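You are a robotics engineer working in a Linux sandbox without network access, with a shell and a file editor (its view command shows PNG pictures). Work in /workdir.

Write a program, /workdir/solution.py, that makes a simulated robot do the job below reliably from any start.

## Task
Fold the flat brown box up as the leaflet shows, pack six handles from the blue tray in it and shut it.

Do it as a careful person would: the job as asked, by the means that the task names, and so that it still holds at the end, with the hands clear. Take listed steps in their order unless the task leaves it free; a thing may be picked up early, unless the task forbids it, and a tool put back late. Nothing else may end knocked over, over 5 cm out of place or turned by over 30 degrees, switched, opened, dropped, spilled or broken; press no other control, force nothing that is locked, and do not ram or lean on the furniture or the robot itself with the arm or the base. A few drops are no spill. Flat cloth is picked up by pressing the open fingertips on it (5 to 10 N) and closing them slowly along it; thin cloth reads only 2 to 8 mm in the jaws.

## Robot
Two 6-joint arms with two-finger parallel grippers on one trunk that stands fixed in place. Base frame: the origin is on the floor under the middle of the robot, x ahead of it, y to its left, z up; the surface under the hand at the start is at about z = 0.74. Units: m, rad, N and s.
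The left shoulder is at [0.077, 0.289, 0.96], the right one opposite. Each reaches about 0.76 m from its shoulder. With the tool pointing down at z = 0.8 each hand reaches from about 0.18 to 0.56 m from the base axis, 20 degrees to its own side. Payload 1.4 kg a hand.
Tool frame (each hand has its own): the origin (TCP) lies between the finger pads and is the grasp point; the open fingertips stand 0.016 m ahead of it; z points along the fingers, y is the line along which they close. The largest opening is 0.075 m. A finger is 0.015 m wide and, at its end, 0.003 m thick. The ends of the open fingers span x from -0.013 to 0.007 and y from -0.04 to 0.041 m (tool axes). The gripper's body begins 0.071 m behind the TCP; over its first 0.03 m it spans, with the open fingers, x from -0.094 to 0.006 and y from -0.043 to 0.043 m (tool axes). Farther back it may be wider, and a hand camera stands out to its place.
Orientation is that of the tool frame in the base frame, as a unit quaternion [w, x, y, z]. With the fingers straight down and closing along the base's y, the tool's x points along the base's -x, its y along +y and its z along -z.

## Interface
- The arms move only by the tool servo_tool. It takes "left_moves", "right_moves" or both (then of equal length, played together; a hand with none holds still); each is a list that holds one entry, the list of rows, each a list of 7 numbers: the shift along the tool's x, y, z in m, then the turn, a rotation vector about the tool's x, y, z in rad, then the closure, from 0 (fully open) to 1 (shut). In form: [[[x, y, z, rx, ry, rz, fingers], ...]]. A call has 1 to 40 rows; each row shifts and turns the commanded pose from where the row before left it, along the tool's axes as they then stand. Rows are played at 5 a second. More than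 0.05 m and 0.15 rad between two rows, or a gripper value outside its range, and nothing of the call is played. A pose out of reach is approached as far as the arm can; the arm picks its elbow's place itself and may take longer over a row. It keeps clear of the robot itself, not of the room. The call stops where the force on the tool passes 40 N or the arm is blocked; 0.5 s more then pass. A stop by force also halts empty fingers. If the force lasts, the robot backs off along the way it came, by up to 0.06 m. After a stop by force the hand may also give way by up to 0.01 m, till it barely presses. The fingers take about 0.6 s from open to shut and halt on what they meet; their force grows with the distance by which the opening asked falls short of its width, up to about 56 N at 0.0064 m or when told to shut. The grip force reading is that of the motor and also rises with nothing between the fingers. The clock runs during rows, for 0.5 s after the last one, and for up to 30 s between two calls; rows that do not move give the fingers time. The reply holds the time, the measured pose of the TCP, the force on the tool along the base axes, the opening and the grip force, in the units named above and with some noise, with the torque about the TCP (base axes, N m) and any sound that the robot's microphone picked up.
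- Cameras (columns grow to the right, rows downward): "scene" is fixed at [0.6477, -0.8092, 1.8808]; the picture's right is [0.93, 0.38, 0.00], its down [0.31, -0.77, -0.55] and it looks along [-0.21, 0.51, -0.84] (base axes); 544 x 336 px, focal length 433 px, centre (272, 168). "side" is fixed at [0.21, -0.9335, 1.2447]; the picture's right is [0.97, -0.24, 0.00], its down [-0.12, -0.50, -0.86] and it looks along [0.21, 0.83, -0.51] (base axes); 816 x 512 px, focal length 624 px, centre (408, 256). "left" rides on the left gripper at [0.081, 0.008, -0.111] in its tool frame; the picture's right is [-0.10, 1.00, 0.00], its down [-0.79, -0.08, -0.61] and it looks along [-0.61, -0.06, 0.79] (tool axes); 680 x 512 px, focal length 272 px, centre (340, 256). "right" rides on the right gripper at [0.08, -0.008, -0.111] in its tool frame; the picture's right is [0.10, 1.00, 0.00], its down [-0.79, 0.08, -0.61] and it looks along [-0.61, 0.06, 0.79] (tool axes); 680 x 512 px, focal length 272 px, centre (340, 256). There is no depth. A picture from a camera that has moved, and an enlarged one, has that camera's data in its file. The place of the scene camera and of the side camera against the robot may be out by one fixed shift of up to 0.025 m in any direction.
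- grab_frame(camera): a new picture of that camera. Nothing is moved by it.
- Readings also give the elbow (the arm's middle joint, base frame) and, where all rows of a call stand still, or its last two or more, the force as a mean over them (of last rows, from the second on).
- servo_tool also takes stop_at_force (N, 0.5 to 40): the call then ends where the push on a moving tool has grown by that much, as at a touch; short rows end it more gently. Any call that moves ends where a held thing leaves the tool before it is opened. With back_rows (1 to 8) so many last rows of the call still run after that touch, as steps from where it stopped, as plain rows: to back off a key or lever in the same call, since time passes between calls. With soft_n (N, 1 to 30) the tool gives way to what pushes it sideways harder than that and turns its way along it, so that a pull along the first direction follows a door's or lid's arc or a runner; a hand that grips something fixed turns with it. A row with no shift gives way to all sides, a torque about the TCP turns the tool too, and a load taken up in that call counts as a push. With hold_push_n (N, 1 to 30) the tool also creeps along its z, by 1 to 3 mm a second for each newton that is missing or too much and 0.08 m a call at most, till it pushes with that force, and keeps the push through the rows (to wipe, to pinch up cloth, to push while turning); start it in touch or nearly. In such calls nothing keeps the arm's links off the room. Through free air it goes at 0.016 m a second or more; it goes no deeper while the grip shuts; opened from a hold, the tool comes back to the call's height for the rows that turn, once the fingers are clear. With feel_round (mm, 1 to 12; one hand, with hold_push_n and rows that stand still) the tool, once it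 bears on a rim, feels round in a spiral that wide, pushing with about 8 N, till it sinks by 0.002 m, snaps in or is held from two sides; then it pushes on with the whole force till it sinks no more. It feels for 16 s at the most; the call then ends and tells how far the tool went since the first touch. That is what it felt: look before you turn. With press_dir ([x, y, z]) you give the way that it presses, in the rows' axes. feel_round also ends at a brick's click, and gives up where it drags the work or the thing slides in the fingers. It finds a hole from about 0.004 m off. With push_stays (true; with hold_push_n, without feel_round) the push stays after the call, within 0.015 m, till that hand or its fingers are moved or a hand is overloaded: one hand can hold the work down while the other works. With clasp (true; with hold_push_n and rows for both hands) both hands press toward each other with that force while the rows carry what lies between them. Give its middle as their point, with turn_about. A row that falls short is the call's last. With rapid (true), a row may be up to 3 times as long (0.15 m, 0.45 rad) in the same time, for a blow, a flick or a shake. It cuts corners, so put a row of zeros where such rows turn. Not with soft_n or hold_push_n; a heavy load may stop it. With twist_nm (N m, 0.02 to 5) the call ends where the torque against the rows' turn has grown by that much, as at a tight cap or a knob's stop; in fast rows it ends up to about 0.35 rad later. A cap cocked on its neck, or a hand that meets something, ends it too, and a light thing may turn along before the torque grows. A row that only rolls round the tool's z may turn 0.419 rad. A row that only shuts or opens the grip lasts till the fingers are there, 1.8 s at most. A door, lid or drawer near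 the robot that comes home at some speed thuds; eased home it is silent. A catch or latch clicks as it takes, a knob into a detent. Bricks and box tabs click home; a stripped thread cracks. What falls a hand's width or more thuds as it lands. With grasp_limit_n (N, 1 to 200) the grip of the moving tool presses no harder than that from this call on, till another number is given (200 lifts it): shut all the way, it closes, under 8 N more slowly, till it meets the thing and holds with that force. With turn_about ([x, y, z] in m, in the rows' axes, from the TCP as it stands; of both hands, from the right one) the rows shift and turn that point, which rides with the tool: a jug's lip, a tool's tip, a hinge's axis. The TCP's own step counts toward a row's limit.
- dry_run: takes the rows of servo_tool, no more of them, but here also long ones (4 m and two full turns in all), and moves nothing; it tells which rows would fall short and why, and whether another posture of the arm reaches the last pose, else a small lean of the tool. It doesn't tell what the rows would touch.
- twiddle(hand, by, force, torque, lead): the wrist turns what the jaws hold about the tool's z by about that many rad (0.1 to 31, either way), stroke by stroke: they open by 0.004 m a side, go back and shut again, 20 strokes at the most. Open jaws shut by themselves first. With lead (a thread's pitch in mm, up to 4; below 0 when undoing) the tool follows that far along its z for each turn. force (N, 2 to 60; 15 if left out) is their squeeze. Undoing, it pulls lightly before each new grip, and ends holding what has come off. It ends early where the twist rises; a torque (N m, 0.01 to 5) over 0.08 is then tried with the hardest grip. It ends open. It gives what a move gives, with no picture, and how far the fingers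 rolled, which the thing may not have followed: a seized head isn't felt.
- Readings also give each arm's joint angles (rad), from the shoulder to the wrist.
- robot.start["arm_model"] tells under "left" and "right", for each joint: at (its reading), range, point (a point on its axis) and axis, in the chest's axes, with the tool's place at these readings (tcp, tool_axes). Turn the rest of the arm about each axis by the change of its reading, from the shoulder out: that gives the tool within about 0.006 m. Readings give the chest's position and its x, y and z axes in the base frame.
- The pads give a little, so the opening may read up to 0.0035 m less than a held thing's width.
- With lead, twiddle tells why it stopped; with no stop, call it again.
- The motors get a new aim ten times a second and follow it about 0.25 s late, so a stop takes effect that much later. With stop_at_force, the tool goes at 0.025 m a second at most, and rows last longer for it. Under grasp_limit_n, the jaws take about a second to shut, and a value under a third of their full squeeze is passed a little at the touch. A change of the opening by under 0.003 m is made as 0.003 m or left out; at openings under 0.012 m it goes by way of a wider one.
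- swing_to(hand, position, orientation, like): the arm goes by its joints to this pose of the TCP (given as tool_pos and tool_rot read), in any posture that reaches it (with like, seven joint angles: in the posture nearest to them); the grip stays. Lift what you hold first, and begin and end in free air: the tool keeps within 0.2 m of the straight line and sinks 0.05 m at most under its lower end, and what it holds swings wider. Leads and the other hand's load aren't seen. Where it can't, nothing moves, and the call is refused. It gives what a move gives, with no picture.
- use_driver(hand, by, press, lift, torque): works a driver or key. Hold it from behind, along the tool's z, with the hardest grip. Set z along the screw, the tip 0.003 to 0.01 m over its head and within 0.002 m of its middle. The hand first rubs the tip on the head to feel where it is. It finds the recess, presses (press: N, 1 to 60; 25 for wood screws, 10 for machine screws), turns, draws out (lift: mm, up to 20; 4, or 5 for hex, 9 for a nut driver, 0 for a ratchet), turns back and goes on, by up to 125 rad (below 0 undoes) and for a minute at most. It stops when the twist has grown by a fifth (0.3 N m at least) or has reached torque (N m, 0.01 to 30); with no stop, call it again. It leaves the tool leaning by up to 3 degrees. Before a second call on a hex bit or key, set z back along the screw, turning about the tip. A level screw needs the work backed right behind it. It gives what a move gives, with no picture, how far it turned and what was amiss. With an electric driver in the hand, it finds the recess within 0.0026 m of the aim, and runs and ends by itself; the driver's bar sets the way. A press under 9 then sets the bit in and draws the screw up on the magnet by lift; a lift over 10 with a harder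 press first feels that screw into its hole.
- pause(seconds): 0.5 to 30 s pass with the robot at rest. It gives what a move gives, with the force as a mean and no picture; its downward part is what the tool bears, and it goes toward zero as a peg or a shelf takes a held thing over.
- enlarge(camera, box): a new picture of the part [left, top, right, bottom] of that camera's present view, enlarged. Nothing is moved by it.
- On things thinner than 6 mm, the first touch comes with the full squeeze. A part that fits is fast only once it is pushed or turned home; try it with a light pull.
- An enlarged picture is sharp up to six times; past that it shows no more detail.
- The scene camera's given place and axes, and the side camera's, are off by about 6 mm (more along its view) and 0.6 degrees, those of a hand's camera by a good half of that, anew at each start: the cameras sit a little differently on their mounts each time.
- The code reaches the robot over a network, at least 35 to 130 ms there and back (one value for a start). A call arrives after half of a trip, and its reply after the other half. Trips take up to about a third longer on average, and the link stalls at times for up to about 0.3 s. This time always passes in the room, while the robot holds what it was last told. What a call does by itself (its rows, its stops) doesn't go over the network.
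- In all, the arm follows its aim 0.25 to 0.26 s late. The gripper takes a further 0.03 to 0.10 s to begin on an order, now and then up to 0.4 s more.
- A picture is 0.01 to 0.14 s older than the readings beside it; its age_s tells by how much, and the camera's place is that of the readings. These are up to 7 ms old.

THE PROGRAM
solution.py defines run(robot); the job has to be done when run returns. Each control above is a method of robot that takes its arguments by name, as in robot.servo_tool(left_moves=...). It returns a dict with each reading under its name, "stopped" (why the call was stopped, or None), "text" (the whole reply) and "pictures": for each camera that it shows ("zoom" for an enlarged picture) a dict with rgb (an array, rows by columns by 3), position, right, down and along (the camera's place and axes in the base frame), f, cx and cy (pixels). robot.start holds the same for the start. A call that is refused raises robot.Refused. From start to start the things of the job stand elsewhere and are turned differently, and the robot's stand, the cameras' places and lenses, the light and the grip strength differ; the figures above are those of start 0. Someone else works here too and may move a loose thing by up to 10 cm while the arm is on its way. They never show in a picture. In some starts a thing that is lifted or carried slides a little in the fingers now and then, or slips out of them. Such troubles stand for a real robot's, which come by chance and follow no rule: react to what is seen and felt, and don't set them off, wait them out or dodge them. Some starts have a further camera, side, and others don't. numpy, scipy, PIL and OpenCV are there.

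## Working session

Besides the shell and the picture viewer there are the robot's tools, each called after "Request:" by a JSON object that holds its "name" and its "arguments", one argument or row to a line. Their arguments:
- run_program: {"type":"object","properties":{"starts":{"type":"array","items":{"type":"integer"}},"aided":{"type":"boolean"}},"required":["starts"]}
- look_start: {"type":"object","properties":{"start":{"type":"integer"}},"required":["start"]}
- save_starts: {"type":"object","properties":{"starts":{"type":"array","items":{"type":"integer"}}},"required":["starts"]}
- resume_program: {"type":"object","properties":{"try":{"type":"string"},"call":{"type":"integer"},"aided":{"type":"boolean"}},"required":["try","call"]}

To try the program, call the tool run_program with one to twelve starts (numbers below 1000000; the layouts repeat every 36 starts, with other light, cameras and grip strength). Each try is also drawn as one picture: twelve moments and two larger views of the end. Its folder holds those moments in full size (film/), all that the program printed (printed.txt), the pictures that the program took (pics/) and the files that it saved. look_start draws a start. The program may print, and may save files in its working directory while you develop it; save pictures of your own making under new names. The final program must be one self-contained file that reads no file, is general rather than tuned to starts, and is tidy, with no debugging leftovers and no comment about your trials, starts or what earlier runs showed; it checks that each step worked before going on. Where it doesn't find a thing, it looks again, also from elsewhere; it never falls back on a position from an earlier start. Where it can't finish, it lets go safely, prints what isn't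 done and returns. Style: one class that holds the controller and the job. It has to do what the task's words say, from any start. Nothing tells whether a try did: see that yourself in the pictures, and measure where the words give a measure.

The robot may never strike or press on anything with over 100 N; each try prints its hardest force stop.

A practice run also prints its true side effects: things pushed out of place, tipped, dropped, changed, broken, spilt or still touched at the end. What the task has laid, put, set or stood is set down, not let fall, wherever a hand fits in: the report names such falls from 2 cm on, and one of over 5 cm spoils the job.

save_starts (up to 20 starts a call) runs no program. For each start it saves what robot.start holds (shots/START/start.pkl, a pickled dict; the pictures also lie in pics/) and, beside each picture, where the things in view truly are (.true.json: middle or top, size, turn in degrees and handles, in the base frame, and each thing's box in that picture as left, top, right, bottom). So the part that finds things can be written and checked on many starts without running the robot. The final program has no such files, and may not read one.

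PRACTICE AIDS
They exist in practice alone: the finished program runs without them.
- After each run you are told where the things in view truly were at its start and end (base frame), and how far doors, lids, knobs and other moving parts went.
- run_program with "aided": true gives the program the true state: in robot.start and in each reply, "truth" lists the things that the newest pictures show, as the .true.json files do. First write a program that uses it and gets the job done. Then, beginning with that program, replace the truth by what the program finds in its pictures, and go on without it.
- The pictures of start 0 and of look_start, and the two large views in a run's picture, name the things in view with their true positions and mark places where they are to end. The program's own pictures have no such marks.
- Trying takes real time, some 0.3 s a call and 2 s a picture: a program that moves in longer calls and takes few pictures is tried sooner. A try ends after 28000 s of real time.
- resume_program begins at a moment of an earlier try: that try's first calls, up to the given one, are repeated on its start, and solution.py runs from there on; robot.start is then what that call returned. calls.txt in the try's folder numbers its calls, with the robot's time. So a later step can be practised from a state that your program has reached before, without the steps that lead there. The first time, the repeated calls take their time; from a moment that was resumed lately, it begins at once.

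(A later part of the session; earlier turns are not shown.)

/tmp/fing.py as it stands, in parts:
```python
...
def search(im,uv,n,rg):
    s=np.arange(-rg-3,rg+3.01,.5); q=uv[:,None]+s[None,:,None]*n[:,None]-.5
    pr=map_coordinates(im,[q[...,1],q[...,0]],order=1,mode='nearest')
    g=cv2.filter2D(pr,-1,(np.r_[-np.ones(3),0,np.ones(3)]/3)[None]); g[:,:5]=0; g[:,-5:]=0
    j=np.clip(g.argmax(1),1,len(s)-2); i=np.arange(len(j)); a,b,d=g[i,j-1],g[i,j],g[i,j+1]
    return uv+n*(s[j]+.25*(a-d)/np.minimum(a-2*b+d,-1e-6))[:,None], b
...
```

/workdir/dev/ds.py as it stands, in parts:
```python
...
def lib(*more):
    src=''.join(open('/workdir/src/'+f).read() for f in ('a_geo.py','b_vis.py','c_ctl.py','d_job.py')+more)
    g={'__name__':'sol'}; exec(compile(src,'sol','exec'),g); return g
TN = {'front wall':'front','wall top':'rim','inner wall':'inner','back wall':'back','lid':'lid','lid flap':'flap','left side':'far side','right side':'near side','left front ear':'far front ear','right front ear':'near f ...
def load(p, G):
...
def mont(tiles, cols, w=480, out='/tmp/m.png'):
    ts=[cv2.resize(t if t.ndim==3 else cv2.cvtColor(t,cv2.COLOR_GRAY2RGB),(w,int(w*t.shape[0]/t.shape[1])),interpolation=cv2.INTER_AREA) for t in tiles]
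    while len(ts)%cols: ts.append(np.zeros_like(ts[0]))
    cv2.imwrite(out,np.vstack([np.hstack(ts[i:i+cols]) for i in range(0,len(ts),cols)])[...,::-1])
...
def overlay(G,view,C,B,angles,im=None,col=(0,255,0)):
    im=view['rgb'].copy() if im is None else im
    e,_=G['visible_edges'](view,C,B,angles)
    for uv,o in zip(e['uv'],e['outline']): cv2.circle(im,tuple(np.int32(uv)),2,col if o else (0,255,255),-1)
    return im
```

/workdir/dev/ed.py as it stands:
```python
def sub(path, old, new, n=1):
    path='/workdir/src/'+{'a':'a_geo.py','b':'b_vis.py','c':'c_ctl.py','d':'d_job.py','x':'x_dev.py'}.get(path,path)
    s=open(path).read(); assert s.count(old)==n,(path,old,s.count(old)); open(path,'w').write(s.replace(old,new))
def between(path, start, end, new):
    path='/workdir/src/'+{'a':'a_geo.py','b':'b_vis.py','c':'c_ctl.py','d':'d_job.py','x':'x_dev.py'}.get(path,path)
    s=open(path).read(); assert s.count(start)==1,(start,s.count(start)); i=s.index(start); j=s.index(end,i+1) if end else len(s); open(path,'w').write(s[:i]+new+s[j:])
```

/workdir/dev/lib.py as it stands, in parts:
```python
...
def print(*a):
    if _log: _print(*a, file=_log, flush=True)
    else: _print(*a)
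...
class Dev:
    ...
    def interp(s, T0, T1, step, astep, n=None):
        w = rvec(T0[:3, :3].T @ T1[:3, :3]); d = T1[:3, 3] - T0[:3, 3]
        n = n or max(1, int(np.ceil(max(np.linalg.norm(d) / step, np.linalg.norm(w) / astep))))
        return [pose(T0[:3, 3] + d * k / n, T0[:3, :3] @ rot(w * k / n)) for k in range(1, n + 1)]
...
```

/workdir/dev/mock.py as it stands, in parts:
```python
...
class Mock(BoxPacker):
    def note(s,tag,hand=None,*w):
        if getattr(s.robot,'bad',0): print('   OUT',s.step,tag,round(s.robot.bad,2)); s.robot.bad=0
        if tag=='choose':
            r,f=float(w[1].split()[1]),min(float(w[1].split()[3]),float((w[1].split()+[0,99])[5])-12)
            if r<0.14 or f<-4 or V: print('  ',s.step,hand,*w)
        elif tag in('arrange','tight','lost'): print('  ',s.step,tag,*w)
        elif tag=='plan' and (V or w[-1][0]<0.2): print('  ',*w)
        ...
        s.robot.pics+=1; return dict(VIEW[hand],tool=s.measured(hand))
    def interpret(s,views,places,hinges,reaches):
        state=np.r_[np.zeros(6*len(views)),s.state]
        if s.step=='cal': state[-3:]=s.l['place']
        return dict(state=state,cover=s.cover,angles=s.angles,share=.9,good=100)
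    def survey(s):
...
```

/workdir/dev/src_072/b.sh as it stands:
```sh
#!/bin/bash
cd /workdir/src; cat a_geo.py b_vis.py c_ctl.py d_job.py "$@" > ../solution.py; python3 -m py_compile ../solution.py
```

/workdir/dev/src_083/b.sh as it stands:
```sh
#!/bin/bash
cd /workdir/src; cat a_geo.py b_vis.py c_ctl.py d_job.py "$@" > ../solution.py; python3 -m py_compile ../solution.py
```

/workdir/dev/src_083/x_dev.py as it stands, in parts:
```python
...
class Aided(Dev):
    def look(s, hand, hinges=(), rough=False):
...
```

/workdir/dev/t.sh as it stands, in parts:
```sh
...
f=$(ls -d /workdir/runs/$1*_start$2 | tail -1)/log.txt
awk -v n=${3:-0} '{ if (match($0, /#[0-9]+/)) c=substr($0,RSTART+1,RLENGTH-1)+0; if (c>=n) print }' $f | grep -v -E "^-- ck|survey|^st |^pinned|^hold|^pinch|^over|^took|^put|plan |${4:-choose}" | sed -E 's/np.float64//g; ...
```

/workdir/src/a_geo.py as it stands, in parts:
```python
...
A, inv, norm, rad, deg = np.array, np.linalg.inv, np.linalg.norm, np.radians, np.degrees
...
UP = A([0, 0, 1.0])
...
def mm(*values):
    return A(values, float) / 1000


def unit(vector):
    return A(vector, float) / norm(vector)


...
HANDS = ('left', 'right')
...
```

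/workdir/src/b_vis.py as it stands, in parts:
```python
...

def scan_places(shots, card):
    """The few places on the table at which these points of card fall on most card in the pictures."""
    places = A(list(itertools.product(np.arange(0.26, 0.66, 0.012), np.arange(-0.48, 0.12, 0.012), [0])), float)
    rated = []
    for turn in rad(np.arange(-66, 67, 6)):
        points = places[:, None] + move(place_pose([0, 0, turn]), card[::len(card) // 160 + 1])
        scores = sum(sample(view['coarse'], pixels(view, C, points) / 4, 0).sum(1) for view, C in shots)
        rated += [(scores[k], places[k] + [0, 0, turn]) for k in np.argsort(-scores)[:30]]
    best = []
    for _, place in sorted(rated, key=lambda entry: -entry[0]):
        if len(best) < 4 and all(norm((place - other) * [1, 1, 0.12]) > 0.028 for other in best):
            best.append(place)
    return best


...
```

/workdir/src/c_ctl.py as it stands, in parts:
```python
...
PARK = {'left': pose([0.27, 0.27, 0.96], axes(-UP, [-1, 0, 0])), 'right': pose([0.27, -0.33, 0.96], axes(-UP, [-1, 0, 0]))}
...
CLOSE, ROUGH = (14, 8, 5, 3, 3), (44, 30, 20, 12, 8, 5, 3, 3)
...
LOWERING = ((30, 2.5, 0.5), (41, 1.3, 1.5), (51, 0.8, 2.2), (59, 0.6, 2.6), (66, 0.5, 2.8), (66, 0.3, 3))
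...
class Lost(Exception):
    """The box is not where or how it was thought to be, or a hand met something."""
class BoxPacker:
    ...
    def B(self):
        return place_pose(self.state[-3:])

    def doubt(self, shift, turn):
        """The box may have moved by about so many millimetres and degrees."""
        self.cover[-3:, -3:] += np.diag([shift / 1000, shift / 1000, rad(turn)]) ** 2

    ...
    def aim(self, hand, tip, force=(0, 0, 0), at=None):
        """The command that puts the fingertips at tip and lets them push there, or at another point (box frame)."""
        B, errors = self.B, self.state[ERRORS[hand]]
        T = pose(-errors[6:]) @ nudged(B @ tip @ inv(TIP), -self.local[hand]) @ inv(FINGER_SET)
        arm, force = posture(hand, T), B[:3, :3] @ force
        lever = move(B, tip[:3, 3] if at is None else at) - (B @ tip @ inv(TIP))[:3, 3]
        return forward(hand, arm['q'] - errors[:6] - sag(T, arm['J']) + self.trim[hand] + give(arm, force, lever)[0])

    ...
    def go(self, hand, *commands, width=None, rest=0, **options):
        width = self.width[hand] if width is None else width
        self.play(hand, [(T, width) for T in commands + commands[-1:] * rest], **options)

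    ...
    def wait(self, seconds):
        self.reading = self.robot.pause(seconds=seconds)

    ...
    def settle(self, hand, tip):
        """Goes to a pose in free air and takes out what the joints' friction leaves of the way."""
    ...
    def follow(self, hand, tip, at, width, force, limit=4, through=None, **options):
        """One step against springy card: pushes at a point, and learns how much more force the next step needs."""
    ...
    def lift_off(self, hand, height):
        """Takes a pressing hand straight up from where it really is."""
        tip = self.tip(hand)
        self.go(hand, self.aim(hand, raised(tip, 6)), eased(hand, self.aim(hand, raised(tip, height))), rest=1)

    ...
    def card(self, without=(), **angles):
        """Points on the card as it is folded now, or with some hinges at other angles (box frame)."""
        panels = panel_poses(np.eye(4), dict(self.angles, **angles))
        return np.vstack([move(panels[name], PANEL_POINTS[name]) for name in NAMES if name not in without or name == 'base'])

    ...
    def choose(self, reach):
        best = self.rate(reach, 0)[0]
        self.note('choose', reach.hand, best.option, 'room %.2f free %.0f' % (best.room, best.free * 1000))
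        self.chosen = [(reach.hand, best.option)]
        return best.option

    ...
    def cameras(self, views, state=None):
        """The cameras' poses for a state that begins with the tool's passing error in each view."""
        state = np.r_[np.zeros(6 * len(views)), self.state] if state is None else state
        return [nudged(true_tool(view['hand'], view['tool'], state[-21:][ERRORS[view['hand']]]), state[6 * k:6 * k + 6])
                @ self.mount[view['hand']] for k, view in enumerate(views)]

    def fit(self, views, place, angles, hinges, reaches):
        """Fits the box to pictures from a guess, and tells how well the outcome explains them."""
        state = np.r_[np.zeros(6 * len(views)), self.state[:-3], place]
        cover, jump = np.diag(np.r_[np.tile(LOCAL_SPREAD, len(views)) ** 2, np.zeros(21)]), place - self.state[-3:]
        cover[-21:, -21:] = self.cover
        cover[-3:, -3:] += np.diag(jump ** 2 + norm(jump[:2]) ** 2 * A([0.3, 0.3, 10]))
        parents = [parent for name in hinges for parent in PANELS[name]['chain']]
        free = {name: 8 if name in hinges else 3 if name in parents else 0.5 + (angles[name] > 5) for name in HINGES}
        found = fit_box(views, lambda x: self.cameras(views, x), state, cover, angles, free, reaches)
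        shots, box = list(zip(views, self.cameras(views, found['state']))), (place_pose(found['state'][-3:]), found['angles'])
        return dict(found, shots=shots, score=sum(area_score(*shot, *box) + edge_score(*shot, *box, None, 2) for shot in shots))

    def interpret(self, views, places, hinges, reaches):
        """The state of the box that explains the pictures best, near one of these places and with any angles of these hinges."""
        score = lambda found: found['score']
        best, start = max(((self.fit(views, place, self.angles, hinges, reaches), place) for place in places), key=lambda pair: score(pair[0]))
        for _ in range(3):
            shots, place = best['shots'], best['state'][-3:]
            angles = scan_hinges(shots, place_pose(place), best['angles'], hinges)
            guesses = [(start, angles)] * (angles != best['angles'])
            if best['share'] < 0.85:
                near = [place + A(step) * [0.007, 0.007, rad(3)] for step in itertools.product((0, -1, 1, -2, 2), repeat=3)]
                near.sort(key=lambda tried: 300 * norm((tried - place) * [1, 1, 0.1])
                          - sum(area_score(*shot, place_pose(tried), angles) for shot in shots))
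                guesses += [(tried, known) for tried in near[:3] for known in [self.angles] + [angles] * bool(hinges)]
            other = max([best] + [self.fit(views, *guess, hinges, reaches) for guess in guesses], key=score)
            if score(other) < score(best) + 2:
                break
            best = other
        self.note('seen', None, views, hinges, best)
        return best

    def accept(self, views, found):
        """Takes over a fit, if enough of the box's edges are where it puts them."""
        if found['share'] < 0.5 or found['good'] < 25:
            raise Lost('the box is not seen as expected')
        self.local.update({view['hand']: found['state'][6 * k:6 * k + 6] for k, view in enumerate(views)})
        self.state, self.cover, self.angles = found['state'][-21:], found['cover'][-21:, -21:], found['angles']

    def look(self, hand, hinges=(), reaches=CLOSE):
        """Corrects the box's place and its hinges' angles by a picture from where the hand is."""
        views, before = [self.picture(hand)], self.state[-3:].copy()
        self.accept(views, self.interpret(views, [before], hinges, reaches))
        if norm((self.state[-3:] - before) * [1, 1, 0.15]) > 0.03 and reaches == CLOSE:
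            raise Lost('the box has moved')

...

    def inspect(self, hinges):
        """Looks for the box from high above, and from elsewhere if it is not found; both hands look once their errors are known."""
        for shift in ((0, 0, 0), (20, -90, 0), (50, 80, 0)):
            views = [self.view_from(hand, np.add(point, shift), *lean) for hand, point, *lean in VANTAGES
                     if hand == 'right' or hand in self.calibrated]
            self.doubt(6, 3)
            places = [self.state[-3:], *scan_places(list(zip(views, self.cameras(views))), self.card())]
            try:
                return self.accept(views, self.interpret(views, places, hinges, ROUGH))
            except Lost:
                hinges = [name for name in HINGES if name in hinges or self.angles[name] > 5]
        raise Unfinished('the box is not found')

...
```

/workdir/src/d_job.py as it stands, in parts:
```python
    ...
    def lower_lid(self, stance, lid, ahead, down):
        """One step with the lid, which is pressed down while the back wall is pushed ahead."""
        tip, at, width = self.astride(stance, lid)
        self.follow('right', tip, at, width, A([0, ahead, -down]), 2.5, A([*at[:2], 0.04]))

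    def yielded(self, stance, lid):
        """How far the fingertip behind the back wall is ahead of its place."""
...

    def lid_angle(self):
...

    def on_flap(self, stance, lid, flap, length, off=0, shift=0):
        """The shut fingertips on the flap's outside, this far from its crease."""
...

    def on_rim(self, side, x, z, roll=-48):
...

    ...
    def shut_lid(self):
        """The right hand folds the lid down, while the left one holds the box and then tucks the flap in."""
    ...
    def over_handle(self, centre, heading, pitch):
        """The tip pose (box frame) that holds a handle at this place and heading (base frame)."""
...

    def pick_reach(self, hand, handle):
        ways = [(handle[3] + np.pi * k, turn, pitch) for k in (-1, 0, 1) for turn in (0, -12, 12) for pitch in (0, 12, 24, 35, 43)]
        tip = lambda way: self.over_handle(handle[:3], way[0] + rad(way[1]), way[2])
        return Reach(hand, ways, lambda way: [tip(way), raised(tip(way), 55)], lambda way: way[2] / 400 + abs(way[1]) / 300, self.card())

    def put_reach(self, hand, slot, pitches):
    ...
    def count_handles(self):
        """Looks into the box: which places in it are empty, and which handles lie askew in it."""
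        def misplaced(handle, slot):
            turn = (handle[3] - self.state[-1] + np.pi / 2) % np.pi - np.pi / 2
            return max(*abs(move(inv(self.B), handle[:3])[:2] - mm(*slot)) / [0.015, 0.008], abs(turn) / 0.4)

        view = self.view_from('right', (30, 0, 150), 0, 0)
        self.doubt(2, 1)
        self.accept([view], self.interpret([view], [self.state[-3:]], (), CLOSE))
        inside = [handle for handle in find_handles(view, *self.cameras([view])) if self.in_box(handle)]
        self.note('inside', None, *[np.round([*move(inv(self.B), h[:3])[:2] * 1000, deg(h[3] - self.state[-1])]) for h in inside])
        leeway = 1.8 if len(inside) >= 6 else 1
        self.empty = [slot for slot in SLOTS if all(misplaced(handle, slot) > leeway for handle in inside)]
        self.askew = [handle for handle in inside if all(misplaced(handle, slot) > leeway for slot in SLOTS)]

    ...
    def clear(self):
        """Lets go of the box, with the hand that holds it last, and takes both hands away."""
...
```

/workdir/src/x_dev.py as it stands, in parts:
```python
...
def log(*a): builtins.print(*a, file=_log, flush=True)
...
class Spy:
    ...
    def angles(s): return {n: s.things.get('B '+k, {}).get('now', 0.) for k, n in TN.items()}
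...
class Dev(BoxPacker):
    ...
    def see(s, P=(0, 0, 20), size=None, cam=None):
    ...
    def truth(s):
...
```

```bash
cd /workdir/dev; cat ds.py | head -50; python3 - <<'EOF'
import pickle,glob,numpy as np
for p in sorted(glob.glob('/workdir/runs/087_start5/see_0[67]*.pkl'))[-7:]:
    d=pickle.load(open(p,'rb')); T=d['things']; b=T['B']
    print(p[-8:-4], d['views'][-1]['hand'], 'true',b['centre'][:2],b['yaw'],b['tilt'],'B' in d['fresh'],'est',np.round(d['result']['state'][-3:]*[1000,1000,57.3],1),'sh %.2f good %.0f'%(d['result']['share'],d['result']['good']),{k:(T['B '+n].get('now'),round(d['result']['angles'][k])) for k,n in (('back','back wall'),('lid','lid'),('flap','lid flap'))})
EOF
grep -h -A12 "^pinned" ../runs/083_start3/log.txt | tail -32 | cut -c1-140
```

```text
import sys, os, glob, pickle, numpy as np, cv2
os.environ['OMP_NUM_THREADS']='1'
def lib(*more):
    src=''.join(open('/workdir/src/'+f).read() for f in ('a_geo.py','b_vis.py','c_ctl.py','d_job.py')+more)
    g={'__name__':'sol'}; exec(compile(src,'sol','exec'),g); return g
TN = {'front wall':'front','wall top':'rim','inner wall':'inner','back wall':'back','lid':'lid','lid flap':'flap','left side':'far side','right side':'near side','left front ear':'far front ear','right front ear':'near front ear','left back ear':'far back ear','right back ear':'near back ear','left lid wing':'far wing','right lid wing':'near wing'}
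def load(p, G):
    d=pickle.load(open(p,'rb')); d['path']=p
    d['pic']=dict(d['picture'], rgb=cv2.imdecode(d['png'],1))
    d['true']={n: d['things'].get('B '+k,{}).get('now',0.) for k,n in TN.items()}
    d['isfresh']={n: 'B '+k in d['fresh'] for k,n in TN.items()}
    b=d['things']['B']; d['place']=np.array([b['centre'][0],b['centre'][1],np.radians(b['yaw']%360-180)])
    s=G['BoxPacker'].__new__(G['BoxPacker']); s.reading=d['reading']; s.mount=d['mount']; s.state=d['state'].copy(); s.cover=d['cover'].copy(); s.angles=dict(d['angles'])
    s.local={h:np.zeros(6) for h in ('left','right')}; d['s']=s
    return d
def files(pat='08[3-9]*'): return sorted(glob.glob('/workdir/runs/%s/look_*.pkl'%pat))
def mont(tiles, cols, w=480, out='/tmp/m.png'):
    ts=[cv2.resize(t if t.ndim==3 else cv2.cvtColor(t,cv2.COLOR_GRAY2RGB),(w,int(w*t.shape[0]/t.shape[1])),interpolation=cv2.INTER_AREA) for t in tiles]
    while len(ts)%cols: ts.append(np.zeros_like(ts[0]))
    cv2.imwrite(out,np.vstack([np.hstack(ts[i:i+cols]) for i in range(0,len(ts),cols)])[...,::-1])
_wood={}
def view_of(d,G):
    run=os.path.dirname(d['path']); key=(run,d['hand'])
    if key not in _wood:
        for p in sorted(glob.glob(run+'/look_*.pkl')):
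            e=load(p,G)
            if e['hand']==d['hand']: _wood[key]=G['wood_colour'](G['colours'](e['pic'])); break
    return dict(G['prepare'](G['colours'](d['pic']),_wood[key],d['mount'][d['hand']],d['s'].gap(d['hand'])/1000),hand=d['hand'],tool=d['s'].measured(d['hand']))
def overlay(G,view,C,B,angles,im=None,col=(0,255,0)):
    im=view['rgb'].copy() if im is None else im
    e,_=G['visible_edges'](view,C,B,angles)
    for uv,o in zip(e['uv'],e['outline']): cv2.circle(im,tuple(np.int32(uv)),2,col if o else (0,255,255),-1)
    return im
0655 left true [0.412, -0.114] 154.0 0 True est [ 411.9 -115.7  -25.9] sh 0.81 good 185 {'back': (36.1, 36), 'lid': (9.4, 10), 'flap': (56.3, 57)}
0662 right true [0.412, -0.114] 154.0 0 True est [ 410.6 -115.8  -25.9] sh 0.91 good 104 {'back': (36.1, 35), 'lid': (9.4, 10), 'flap': (56.3, 57)}
0665 left true [0.412, -0.114] 154.0 0 True est [ 410.8 -115.9  -25.7] sh 0.86 good 139 {'back': (36.8, 35), 'lid': (9.4, 10), 'flap': (56.3, 57)}
0687 left true [0.416, -0.105] 154.0 0 True est [ 417.5 -107.4  -25.4] sh 0.86 good 117 {'back': (90.6, 89), 'lid': (56.3, 59), 'flap': (55.9, 57)}
0699 left true [0.422, -0.096] 155.0 0 True est [422.7 -98.6 -25.3] sh 0.86 good 111 {'back': (90.6, 89), 'lid': (56.4, 59), 'flap': (55.9, 58)}
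0709 left true [0.427, -0.087] 155.0 0 True est [428.5 -88.1 -24.9] sh 0.88 good 118 {'back': (90.6, 89), 'lid': (55.3, 59), 'flap': (55.9, 59)}
0726 left true [0.433, -0.07] 155.0 0 True est [419.3 -76.   65.3] sh 0.63 good 117 {'back': (48.8, 67), 'lid': (30.6, 108), 'flap': (55.8, -4)}
pinned  l #734 [-22 14 0] F 1 -1 12  
pinch   r #739 flap [1 -164 181|1 -162 180] F 0 -0 -0 gap 2.0 g 51 
   NOTE 740 right hand out of reach, approached as far as the arm can: row 9 (row 9: the arm would meet the other arm; short by 0.002 m and 
   lost  out of reach
   NOTE 741 left hand out of reach, approached as far as the arm can: row 1 (row 1: the arm would meet the other arm; short by 0.031 m and 0
   lost  while clearing
   NOTE 742 left hand out of reach, approached as far as the arm can: row 1 (row 1: the arm would meet the other arm; short by 0.031 m and 0
   lost  while clearing
-- ck 749 real 2057
   survey  0.24
   choose right (((0, -284), -1, 90), 0, 100) room 0.29 free 16 apart 25 share 1.00
   choose left ((-25, 35), (0, 12), 90) room 0.38 free 5 apart 25 share 1.00
pinned  l #765 [-23 29 3] F 1 -2 14  
pinch   r #771 flap [-1 -221 137|-1 -219 137] F 0 0 0 gap 2.0 g 49 
over    r #774 flap [-1 -234 98|-1 -233 97] F -1 -1 1 gap 2.0 g 49 box 421 -78 -13 t0 back=7 lid=27 flap=97 fbe=84 nbe=78
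off     r #780 flap [0 -217 181|0 -193 175] F 0 -1 -2 gap 25.2 g 0 box 421 -76 -13 t0 back=17 lid=30 flap=55
-- ck 780 real 2195
   choose right (0, -1, 0) room 0.47 free 30 apart 61 share 1.00
   choose left (0, 1, 0) room 0.43 free 30 apart 61 share 1.00
pinned  l #787 [-0 74 46] F 2 0 13  
st      r #796 [-2 -70 51] F -2 -5 7  
st      r #800 [-1 -79 38|-1 -31 80] F -0 -0 1 gap 63.6 g 1 
st      r #802 83 64 [-0 -82 38|-0 -35 80] F 1 -1 1 gap 63.2 g 0 
st      r #805 87 69 [-0 -81 37|-0 -29 73] F -1 -1 1 gap 63.2 g 0 
-- ck 805 real 2276
st      l #807 [-1 83 108] F 2 0 -0  
st      l #809 66 57 -2 [1 74 96] F 1 0 0  
st      l #811 66 70 -2 [0 70 91] F -0 1 -0  
st      l #813 66 83 1 [-0 64 86] F -2 2 0  
st      l #815 66 96 3 [-3 60 85] F -1 3 1  
st      l #817 66 106 3 [-1 60 83] F 0 4 1  
st      l #819 66 106 2 [-1 60 83] F -1 3 0  
```

```bash
cd /workdir/dev; cat > sv.py <<'EOF'
from ds import *
def loads(p,G):
    d=pickle.load(open(p,'rb')); d['path']=p
    s=G['BoxPacker'].__new__(G['BoxPacker']); s.mount=d['mount']; s.wood=d['wood']; s.state=d['state'].copy(); s.cover=d['cover'].copy(); s.angles=dict(d['angles']); s.local={h:np.zeros(6) for h in ('left','right')}; d['s']=s
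    d['v']=[dict(G['prepare'](G['colours'](dict(v,rgb=cv2.imdecode(v['png'],1))),d['wood'][v['hand']],d['mount'][v['hand']],v['gap'])) for v in d['views']]
    d['true']={n: d['things'].get('B '+k,{}).get('now',0.) for k,n in TN.items()}; d['isfresh']={n: 'B '+k in d['fresh'] for k,n in TN.items()}
    b=d['things']['B']; d['place']=np.array([b['centre'][0],b['centre'][1],np.radians(b['yaw']%360-180)])
    return d
if __name__=='__main__':
    G=lib(); T=[]
    for a in sys.argv[2:]:
        d=loads('/workdir/runs/%s/see_%04d.pkl'%(sys.argv[1],int(a)),G); r=d['result']
        for v,C in zip(d['v'],d['s'].cameras(d['v'],np.r_[np.zeros(6*len(d['v'])+21-len(r['state'])),r['state']])): T.append(overlay(G,v,C,G['place_pose'](r['state'][-3:]),r['angles']))
    mont(T,2,680 if len(T)<=2 else 520)
EOF
python3 sv.py 087_start5 687 726
```

```text
(no output)
```

View /tmp/m.png

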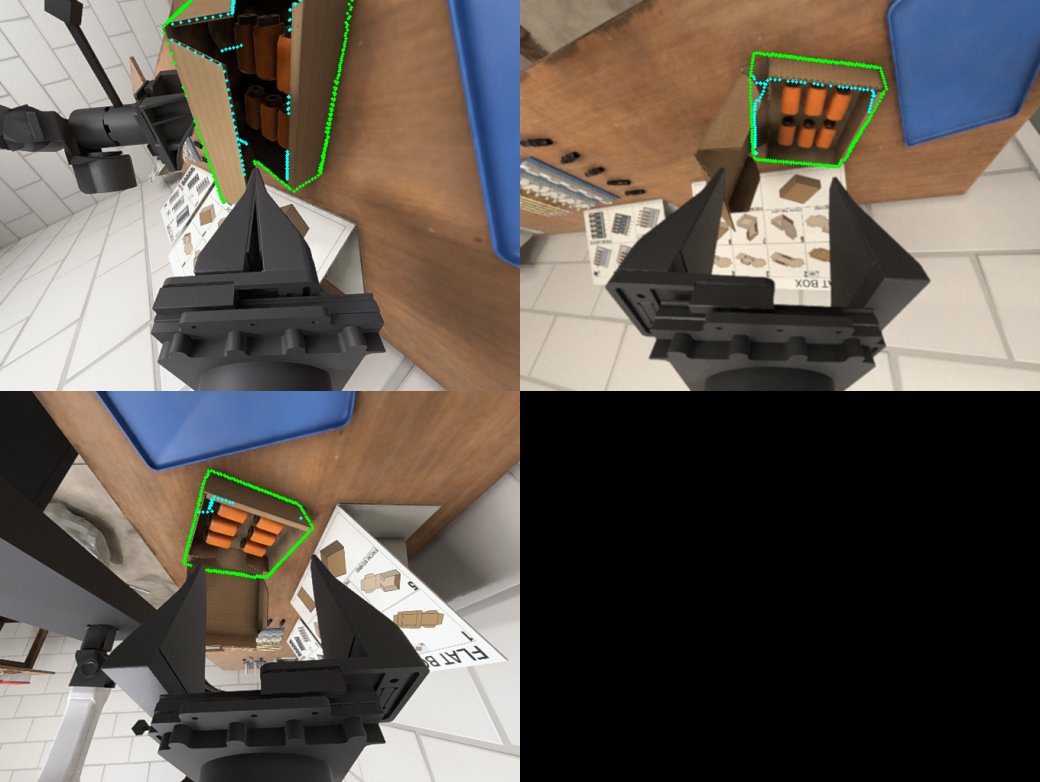

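```bash
cd /workdir; python3 - <<'EOF'
import sys; sys.path.insert(0,'/workdir/dev')
from ed import *
sub('b', "def scan_places(shots, card):", "def scan_places(shots, card, about):")
sub('b', "    for turn in rad(np.arange(-66, 67, 6)):", "    for turn in about + rad(np.arange(-42, 43, 6)):")
sub('b', "if len(best) < 4 and", "if len(best) < 3 and")
between('c', "    def interpret(", "        for _ in range(3):", '''    def interpret(self, views, start, hinges, reaches):
        """The state of the box that explains the pictures best, near this place and with any angles of these hinges."""
        best, score = self.fit(views, start, self.angles, hinges, reaches), lambda found: found['score']
''')
sub('c', "        self.note('seen', None, views, hinges, best)\n        return best", "        return best")
sub('c', "    def accept(self, views, found):\n        \"\"\"Takes over a fit, if enough of the box's edges are where it puts them.\"\"\"\n", "    def accept(self, views, found):\n        \"\"\"Takes over a fit, if enough of the box's edges are where it puts them.\"\"\"\n        self.note('seen', None, views, found['hinges'], found)\n")
sub('c', "return dict(found, shots=shots,", "return dict(found, hinges=hinges, shots=shots,")
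sub('c', "self.interpret(views, [before], hinges, reaches)", "self.interpret(views, before, hinges, reaches)")
sub('d', "self.interpret([view], [self.state[-3:]], (), CLOSE)", "self.interpret([view], self.state[-3:], (), CLOSE)")
between('c', "            places = [self.state[-3:], *scan_places", "            except Lost:", '''            try:
                return self.accept(views, self.search(views, hinges))
''')
sub('c', "    def inspect(self, hinges):", '''    def search(self, views, hinges):
        """The best fit from where the box was last and from wherever else the pictures show much card."""
        last = self.state[-3:]
        fits = [self.interpret(views, last, hinges, ROUGH)]
        if fits[0]['share'] < 0.8 or fits[0]['good'] < 100:
            places = scan_places(list(zip(views, self.cameras(views))), self.card(), last[2])
            fits += [self.interpret(views, place, hinges, ROUGH) for place in places]
        return max(fits, key=lambda found: found['score'] - norm((found['state'][-3:] - last) * [60, 60, 15]))

    def inspect(self, hinges):''')
sub('d', "lambda way: way[2] / 400 + abs(way[1]) / 300, self.card())", "lambda way: way[2] / 400 + abs(way[1]) / 300 + across, self.card())")
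sub('d', "        tip = lambda way: self.over_handle(handle[:3], way[0] + rad(way[1]), way[2])\n", "        tip = lambda way: self.over_handle(handle[:3], way[0] + rad(way[1]), way[2])\n        across = 4 * max(0, 0.25 - abs(handle[1] - PARK[HANDS[hand == 'left']][1, 3]))\n")
EOF
sed -i 's/def interpret(s,views,places,hinges,reaches):/def interpret(s,views,place,hinges,reaches):/; s/return dict(state=state,cover=s.cover,angles=s.angles,share=.9,good=100)/return dict(state=state,cover=s.cover,angles=s.angles,share=.9,good=100,score=1,hinges=hinges)/' dev/mock.py
cd dev; cat > es.py <<'EOF'
from sv import *
import time
G=lib(); T=[]
for a in sys.argv[1:]:
    run,n=a.split('@'); d=loads('/workdir/runs/%s/see_%04d.pkl'%(run,int(n)),G); s=d['s']; t=time.time()
    I=s.interpret
    def spy(*a):
        f=I(*a); print('  ',np.round((f['state'][-3:]-d['place'])*[1000,1000,57.3],1),'score %.0f share %.2f good %.0f'%(f['score'],f['share'],f['good']),{k:(round(f['angles'][k]),d['true'][k]) for k in d['hinges']}); return f
    s.interpret=spy; f=s.search(d['v'],d['hinges']); print(a,'%.1f s'%(time.time()-t))
    for v,C in f['shots']: T+= [overlay(G,v,C,G['place_pose'](f['state'][-3:]),f['angles']), np.uint8(np.clip(128+100*v['card'],0,255))]
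mont(T,4,400)
EOF
python3 es.py 087_start5@726 087_start5@382
```

```text
   [-0.1 -2.3 -0.2] score 201 share 0.86 good 238 {'back': (47, 48.8), 'lid': (31, 30.6), 'flap': (57, 55.8)}
087_start5@726 9.7 s
   [-0.5 -3.   0.2] score 303 share 0.85 good 238 {'back': (41, 42.2), 'lid': (11, 10.2), 'flap': (1, 0.6)}
087_start5@382 3.1 s
```

View /tmp/m.png

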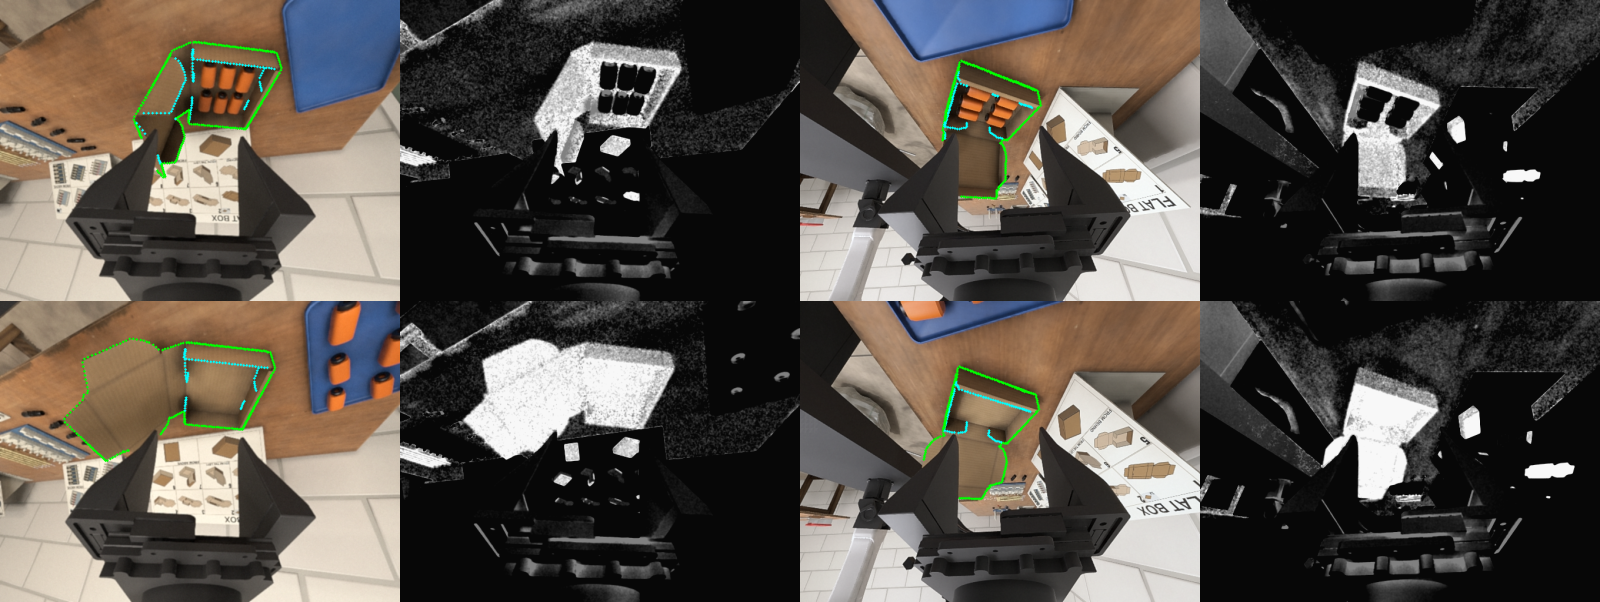

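```bash
cd /workdir; ls runs/087_start5/ck_* | tr '\n' ' '; echo; head -2 runs/087_start5/calls.txt; sed -n '658,668p' runs/087_start5/calls.txt; tail -1 runs/087_start5/calls.txt
```

```text
runs/087_start5/ck_382.pkl runs/087_start5/ck_404.pkl runs/087_start5/ck_427.pkl runs/087_start5/ck_449.pkl runs/087_start5/ck_471.pkl runs/087_start5/ck_492.pkl runs/087_start5/ck_512.pkl runs/087_start5/ck_530.pkl runs/087_start5/ck_549.pkl runs/087_start5/ck_570.pkl runs/087_start5/ck_587.pkl runs/087_start5/ck_604.pkl runs/087_start5/ck_621.pkl runs/087_start5/ck_638.pkl runs/087_start5/ck_659.pkl runs/087_start5/ck_662.pkl runs/087_start5/ck_726.pkl 
1 2.0 s servo_tool
2 4.7 s servo_tool
658 1468.3 s servo_tool
659 1469.8 s servo_tool
660 1474.4 s servo_tool
661 1477.5 s servo_tool
662 1477.7 s grab_frame
663 1484.5 s servo_tool
664 1492.0 s servo_tool
665 1492.1 s grab_frame
666 1493.8 s servo_tool
667 1494.9 s servo_tool
668 1497.1 s servo_tool
730 1610.0 s enlarge
```

```bash
cd /workdir; python3 - <<'EOF'
import sys; sys.path.insert(0,'/workdir/dev')
from ed import *
between('d', "        for steps in (LOWERING, LOWERING[-3:]", "        self.note('save')\n        self.lower_lid(stance, 80, 4.5, 3.5)", '''        self.extra['right'] = np.zeros(3)
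        for step in LOWERING:
            self.lower_lid(stance, *step)
        self.extra['right'][:2] = 0
        self.lower_lid(stance, *LOWERING[-1])
        self.note('st', 'right')
        self.lift_off('left', 16)
        self.note('st', 'left')
        self.go('left', *[self.aim('left', self.on_rim(side, *key)) for key in ((35, 68), (45, 120, -55))], rest=1)
        self.doubt(6, 1.5)
        self.angles.update(back=88, lid=62)
        self.look('left', ['lid'])
        self.note('st', 'right', round(self.angles['back']), round(self.angles['lid']), round(self.yielded(stance, 66) * 1000))
        if self.lid_angle() < 135 or self.yielded(stance, 66) < -0.022:
            raise Lost('the lid does not stay down')
        self.note('save')
        self.tuck_flap(stance, side)

    def tuck_flap(self, stance, side):
        """The left hand bends the flap in, which also pushes the box back against the right hand, and both lower the lid."""
        start, rest, slid = self.lid_angle() - 90, self.angles['flap'], -self.yielded(stance, 66)
        self.state[-3:-1] -= self.B[:2, 1] * slid
        ahead = slid - 0.048 * np.cos(rad(self.angles['back']))
        self.settle('left', self.on_flap(side, start, rest, 25, 16, ahead)[0])
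        self.note('st', 'left')
        shift = 0
        for lid, flap in [(66, flap) for flap in (*np.arange(rest + 2, 100, 13), 106)] + [(lid, 128 - lid / 3) for lid in (66, 69, 72.5, 76, 79, 80)]:
            left = np.interp(flap - rest, (2, 41), (1, 0))
            tip, at, _ = self.on_flap(side, lid + (start - 66) * left, flap, 25, 0, shift + (ahead - shift) * left)
            force = min(0.15 * (flap - rest), 6.5) * unit(mm(0, -76.5, 49.6) - at) - 0.8 * UP
            self.follow('left', tip, at, 0, force, 3)
            self.lower_lid(stance, lid + 3 * (flap > 100), 0.8 - 0.9 * force[1] * (1 - left), 2 + (flap > 100))
            shift = self.yielded(stance, lid + 3 * (flap > 100))
            self.note('st', 'left', round(lid), round(flap), round(shift * 1000))
''')
EOF
cat > src/e9.py <<'EOF'
@guard
def run(robot):
    d = Dev(robot); d.quiet = ('planted', 'shut', 'eased'); d.shots = ('follow', 'st', 'pinned')
    d.shut_lid(); d.clear(); d.wait(3); d.see(); log('END', d.truth())
EOF
bash src/b.sh x_dev.py e9.py; echo /workdir/runs/087_start5/ck_662.pkl > dev/resume.txt
```

```text
(no output)
```

Request:
{"name": "resume_program", "arguments": {
  "try": "087_start5",
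  "call": 662,
  "aided": true
}}

```text
start 5: the program ran to its end; ended at 1607 s after 133 calls; force stops 0; side effects: none; picture: runs/088_start5/film.png
truly, at the start (base frame, m): flat brown box middle [0.43, -0.17, 0.741], turned 180.0 degrees; handle middle [0.514, 0.126, 0.757], turned -80.0 degrees; flat brown box inside top [0.43, -0.172, 0.743], turned 180.0 degrees; handle middle [0.333, 0.162, 0.757], turned -74.0 degrees; handle middle [0.499, 0.197, 0.757], turned -70.0 degrees; handle middle [0.416, 0.179, 0.757], turned -81.0 degrees; handle middle [0.431, 0.109, 0.757], turned -73.0 degrees; handle middle [0.348, 0.091, 0.757], turned -84.0 degrees; flat brown box right front ear middle [0.32, -0.067, 0.741], turned to -0.0 degrees (shut 90.0, open 0.0); flat brown box right side middle [0.319, -0.17, 0.741], turned to 0.0 degrees (shut 90.0, open 0.0); flat brown box front wall middle [0.43, -0.069, 0.741], turned to -0.0 degrees (shut 90.0, open 0.0); flat brown box wall top middle [0.43, -0.042, 0.741], turned to -0.0 degrees (shut 90.0, open 0.0); flat brown box inner wall middle [0.43, -0.015, 0.741], turned to 0.0 degrees (shut 90.0, open 0.0); flat brown box right back ear middle [0.319, -0.27, 0.741], turned to 0.0 degrees (shut 90.0, open 0.0); flat brown box back wall middle [0.43, -0.271, 0.741], turned to -0.0 degrees (shut 90.0, open 0.0); flat brown box left front ear middle [0.541, -0.068, 0.741], turned to -0.0 degrees (shut 90.0, open 0.0)
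truly, at the end (base frame, m): flat brown box middle [0.416, -0.115, 0.741], turned 155.0 degrees; handle middle [0.437, -0.148, 0.756], turned -118.0 degrees; handle middle [0.475, -0.008, 0.753], turned -15.0 degrees; handle middle [0.454, -0.112, 0.756], turned -121.0 degrees; handle middle [0.333, 0.162, 0.757], turned -74.0 degrees; handle middle [0.499, 0.197, 0.757], turned -70.0 degrees; handle middle [0.514, 0.126, 0.757], turned -80.0 degrees; flat brown box right back ear middle [0.331, -0.156, 0.766], turned to 89.4 degrees (shut 90.0, open 0.0); flat brown box back wall middle [0.383, -0.185, 0.766], turned to 87.2 degrees (shut 90.0, open 0.0); blue tray middle [0.423, 0.144, 0.746], turned -78.0 degrees; flat brown box lid middle [0.413, -0.121, 0.792], turned to 90.8 degrees (shut 90.0, open 0.0); flat brown box right lid wing middle [0.34, -0.084, 0.774], turned to 89.8 degrees (shut 90.0, open 0.0); flat brown box right side middle [0.337, -0.078, 0.766], turned to 89.0 degrees (shut 90.0, open 0.0); flat brown box left lid wing middle [0.49, -0.153, 0.774], turned to 87.6 degrees (shut 90.0, open 0.0); flat brown box left side middle [0.495, -0.151, 0.766], turned to 89.0 degrees (shut 90.0, open 0.0); flat brown box lid flap middle [0.443, -0.056, 0.775], turned to 88.4 degrees (shut 90.0, open 0.0)
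truly, parts that move: flat brown box right front ear turns from 90 (shut) to 0 (open) degrees: -0 at the start, -0 to 90.7 on the way, 89.6 at the end; flat brown box right side turns from 90 (shut) to 0 (open) degrees: 0 at the start, 0 to 89 on the way, 89 at the end; flat brown box front wall turns from 90 (shut) to 0 (open) degrees: -0 at the start, -0 to 90.5 on the way, 89.4 at the end; flat brown box wall top turns from 90 (shut) to 0 (open) degrees: -0 at the start, -0 to 85.9 on the way, 85.9 at the end; flat brown box inner wall turns from 90 (shut) to 0 (open) degrees: 0 at the start, 0 to 99.2 on the way, 93.2 at the end; flat brown box right back ear turns from 90 (shut) to 0 (open) degrees: 0 at the start, 0 to 97.3 on the way, 89.4 at the end; flat brown box back wall turns from 90 (shut) to 0 (open) degrees: -0 at the start, -0.1 to 90.8 on the way, 87.2 at the end; flat brown box left front ear turns from 90 (shut) to 0 (open) degrees: -0 at the start, -0 to -0 on the way, -0 at the end
```

```bash
cd /workdir; sed 's/np.float64//g; s/ gap [0-9.]* g [0-9]*//; s/^follow /f/' runs/088_start5/log.txt | cut -c1-150
```

```text
   choose right (0, -1, 0) room 0.49 free 23 apart 59 share 1.00
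   choose left (0, 1, -12) room 0.35 free 47 apart 59 share 1.00
pinned  l #672 [-1 74 46] F 2 0 13  box 416 -112 -28 t0 front=90 rim=82 inner=97 back=35 lid=9 flap=56 fs=89 ns=89 ffe=90 nfe=90 fbe=91 nbe=91 fw=88 n
f r #676 [0.  3.  1.5] [ -1.  -8. -13.] [1 -116 47] F 0 -1 1  box 418 -108 -26 t0 back=44 lid=11
f r #678 [-0.1  2.3 -0.1] [ 2. -4. -2.] [-2 -112 40] F 1 -1 -1  box 418 -108 -26 t0 
f r #680 [0.1 0.7 0.6] [ 2. -2. -1.] [-2 -105 41] F 1 -2 -2  box 418 -108 -26 t0 back=49
f r #682 [0.2 1.  0.5] [ 1. -1. -1.] [-1 -96 41] F -0 -1 -1  box 418 -108 -26 t0 back=58 lid=9
f r #684 [0.2 1.1 0.3] [ 1. -2. -4.] [-1 -85 43] F -0 -3 1  box 418 -108 -26 t0 back=70
f r #686 [ 0.3  2.1 -0.7] [ 1. -7. -8.] [-1 -71 46] F -1 -2 3  box 418 -108 -26 t0 back=88
f r #688 [ 0.6  2.2 -1.8] [ 1. -6. -8.] [-1 -71 46] F -1 -2 4  box 418 -108 -26 t0 
st      r #689 [-1 -71 46] F -1 -2 4  box 418 -108 -26 t0 
f r #691 [ 0.   2.5 -0.5] [ 1. -5. -1.] [0 -73 41|-1 -43 106] F -1 -1 1 box 420 -105 -26 t15 rim=85 inner=94 lid=14
f r #693 [ 0.1 -1.2 -1.2] [1. 6. 7.] [-3 -85 33|-1 -45 89] F 0 -4 1 box 419 -107 -26 t9 back=91 lid=24
f r #695 [ 0.1  1.3 -1.8] [2. 7. 5.] [-3 -85 36|-2 -40 83] F 0 -6 2 box 419 -107 -26 t9 fbe=96 nbe=96
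f r #697 [ 0.1  3.1 -2.7] [2. 3. 4.] [-2 -82 35|-2 -32 77] F -1 -3 1 box 419 -107 -26 t0 lid=49 fbe=97 nbe=97
f r #699 [ 0.1  2.9 -2.5] [2. 2. 3.] [-1 -80 37|-2 -29 71] F 0 -3 0 box 419 -106 -26 t0 lid=57
f r #701 [ 0.2  2.1 -2.2] [1. 2. 3.] [-1 -80 37|-1 -29 72] F 2 -1 0 box 419 -106 -26 t0 
f r #703 [ 0.   0.3 -2. ] [1. 2. 3.] [-1 -80 37|-1 -29 72] F -1 -2 1 box 419 -106 -26 t0 
st      r #704 [-1 -80 37|-1 -29 72] F -1 -2 1 box 419 -106 -26 t0 
st      l #706 [-9 79 53] F -3 -0 -0  box 419 -106 -26 t0 
st      r #709 89 60 -11 [-7 -89 37|-6 -37 72] F -1 -2 2 box 419 -106 -26 t0 
-- ck 709 real 89
st      l #712 [-0 87 127] F 2 0 -0  box 419 -106 -26 t0 fbe=96 nbe=96
f l #714 [-0.  -0.3 -0.9] [ 0.  0. -1.] [-0 80 114] F 5 2 0  box 419 -106 -26 t0 flap=59
f r #716 [ 0.   0.8 -0.8] [ 0. -3. -1.] [-0 -75 40|-0 -24 75] F -3 -1 2 box 419 -106 -26 t0 fbe=93 nbe=93
st      l #717 66 59 3 [-0 80 114] F 1 0 0  box 419 -106 -26 t0 
f l #719 [ 0.1 -2.1 -1.7] [ 1.  4. -2.] [-1 73 104] F 1 1 1  box 417 -111 -25 t0 lid=60 flap=68
f r #721 [ 0.1  0.5 -0.5] [-0. -2. -1.] [1 -75 40|0 -25 75] F -1 -1 2 box 417 -111 -25 t0 
st      l #722 66 72 2 [-1 73 104] F 1 1 1  box 417 -111 -25 t0 
f l #724 [ 0.  -3.5 -2.1] [ 2.  6. -1.] [-2 66 94] F 3 2 1  box 415 -115 -25 t0 lid=63 flap=81
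f r #726 [ 0.1  1.8 -0.4] [ 0. -3. -1.] [0 -75 40|-0 -24 76] F -1 -1 -0 box 415 -115 -25 t0 
st      l #727 66 85 3 [-2 66 94] F 1 1 1  box 415 -115 -25 t0 
f l #729 [-0.1 -4.6 -2.2] [ 3.  5. -2.] [-3 61 88] F -4 2 2  box 415 -115 -25 t0 flap=95
f r #731 [ 0.1  4.3 -0.4] [ 0. -4. -2.] [0 -73 41|-0 -23 77] F 3 -2 -0 box 415 -116 -25 t0 flap=98
st      l #732 66 98 5 [-3 60 88] F -1 3 1  box 415 -116 -25 t0 
f l #734 [ 0.2 -4.6 -2.4] [2. 5. 1.] [-2 59 83] F -0 3 2  box 415 -116 -25 t0 flap=102
f r #736 [ 0.2  4.4 -1.7] [ 0. -4. -3.] [0 -73 41|-0 -22 75] F -0 -3 2 box 415 -116 -25 t0 
st      l #737 66 106 4 [-2 59 83] F -0 4 1  box 415 -116 -25 t0 
f l #739 [ 0.1 -4.  -2. ] [3. 5. 2.] [-3 60 82] F -2 2 0  box 415 -116 -25 t0 
f r #741 [ 0.3  4.2 -2. ] [ 0. -4. -3.] [0 -74 41|-0 -22 75] F -0 -4 2 box 415 -116 -25 t0 
st      l #742 66 106 4 [-3 60 82] F -1 2 1  box 415 -116 -25 t0 
f l #744 [ 0.1 -3.8 -1.4] [ 2.  6. -2.] [-2 60 79] F 0 3 1  box 415 -116 -25 t0 flap=104
f r #746 [ 0.3  4.2 -2.3] [ 0. -4. -3.] [0 -74 41|-0 -21 73] F -1 -3 2 box 415 -116 -25 t0 lid=65
st      l #747 69 105 4 [-2 60 79] F 0 2 1  box 415 -116 -25 t0 
f l #749 [-0.  -3.5 -1. ] [ 2.  7. -4.] [-2 62 73] F 0 2 0  box 415 -116 -25 t0 
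f r #751 [ 0.4  4.3 -2.7] [ 0. -4. -3.] [1 -74 41|-0 -19 70] F -1 -3 0 box 415 -116 -25 t0 lid=68
st      l #752 72 104 5 [-2 62 72] F 0 2 2  box 415 -116 -25 t0 
f l #754 [-0.  -3.5 -0.9] [ 2.  6. -3.] [-2 64 63] F -3 1 0  box 415 -116 -25 t0 
f r #756 [ 0.4  4.4 -3. ] [-0. -4. -3.] [1 -73 41|0 -19 65] F -1 -4 2 box 416 -115 -25 t0 lid=72
st      l #757 76 103 5 [-2 64 63] F -0 2 -0  box 416 -115 -25 t0 
f l #759 [ 0.  -3.5 -0.9] [ 4.  6. -1.] [-4 65 58] F -2 2 0  box 416 -115 -25 t0 
f r #761 [ 0.4  4.3 -3.1] [-1. -5. -3.] [1 -72 41|1 -18 62] F -1 -4 1 box 416 -115 -25 t0 lid=76
st      l #762 79 102 5 [-4 65 58] F -0 2 0  box 416 -115 -25 t0 
f l #764 [ 0.2 -3.5 -0.9] [ 2.  5. -1.] [-2 66 58] F 1 3 0  box 416 -115 -25 t0 flap=100
f r #766 [ 0.4  4.2 -3.2] [-1. -5. -3.] [1 -73 41|1 -17 61] F -2 -3 3 box 416 -115 -25 t0 
st      l #767 80 101 5 [-2 66 57] F -0 2 -1  box 416 -115 -25 t0 
-- ck 767 real 159
f r #769 [ 0.4  2.  -3.6] [-1. -1.  2.] [2 -76 38|1 -21 59] F -0 -1 3 box 416 -115 -25 t0 back=87 lid=82 flap=93
f r #772 [ 0.2 -0.3 -3.7] [-1.  0.  1.] [2 -78 39|1 -23 59] F 0 1 4 box 416 -115 -25 t0 fbe=89
st      r #774 [2 -78 39|1 -23 59] F -0 -1 3 box 416 -115 -25 t0 nbe=89
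f r #776 [-0.  0. -4.] [-1. -0.  1.] [1 -78 38|1 -22 55] F -1 -1 4 box 416 -115 -25 t0 lid=86 flap=91
st      r #777 [1 -78 38|1 -22 55] F -1 -1 4 box 416 -115 -25 t0 
f r #779 [-0.1  0.2 -4.2] [-1. -0.  3.] [1 -78 36|1 -21 50] F 1 -0 2 box 416 -115 -25 t0 lid=91 flap=88
st      r #780 [1 -78 36|1 -21 50] F 1 -0 2 box 416 -115 -25 t0 
f r #782 [-0.2  0.3 -3.7] [-1. -0.  2.] [1 -78 38|1 -21 50] F -0 -1 2 box 416 -115 -25 t0 
st      r #783 [1 -78 38|1 -21 50] F -0 -1 2 box 416 -115 -25 t0 
-- ck 783 real 177
st      r #785 [-0 -82 44|-0 -24 57] F 4 3 -2 box 416 -115 -25 t0 
   seen #792 l sh 0.89 good 133 moved 0 3 1 err -0 -2 0.4 | back 88 lid 91 flap 87
off     r #792 [-27 -287 200|-58 -219 200] F 0 1 -0 box 416 -115 -25 t0 
END box 416 -115 -25 t0 
```

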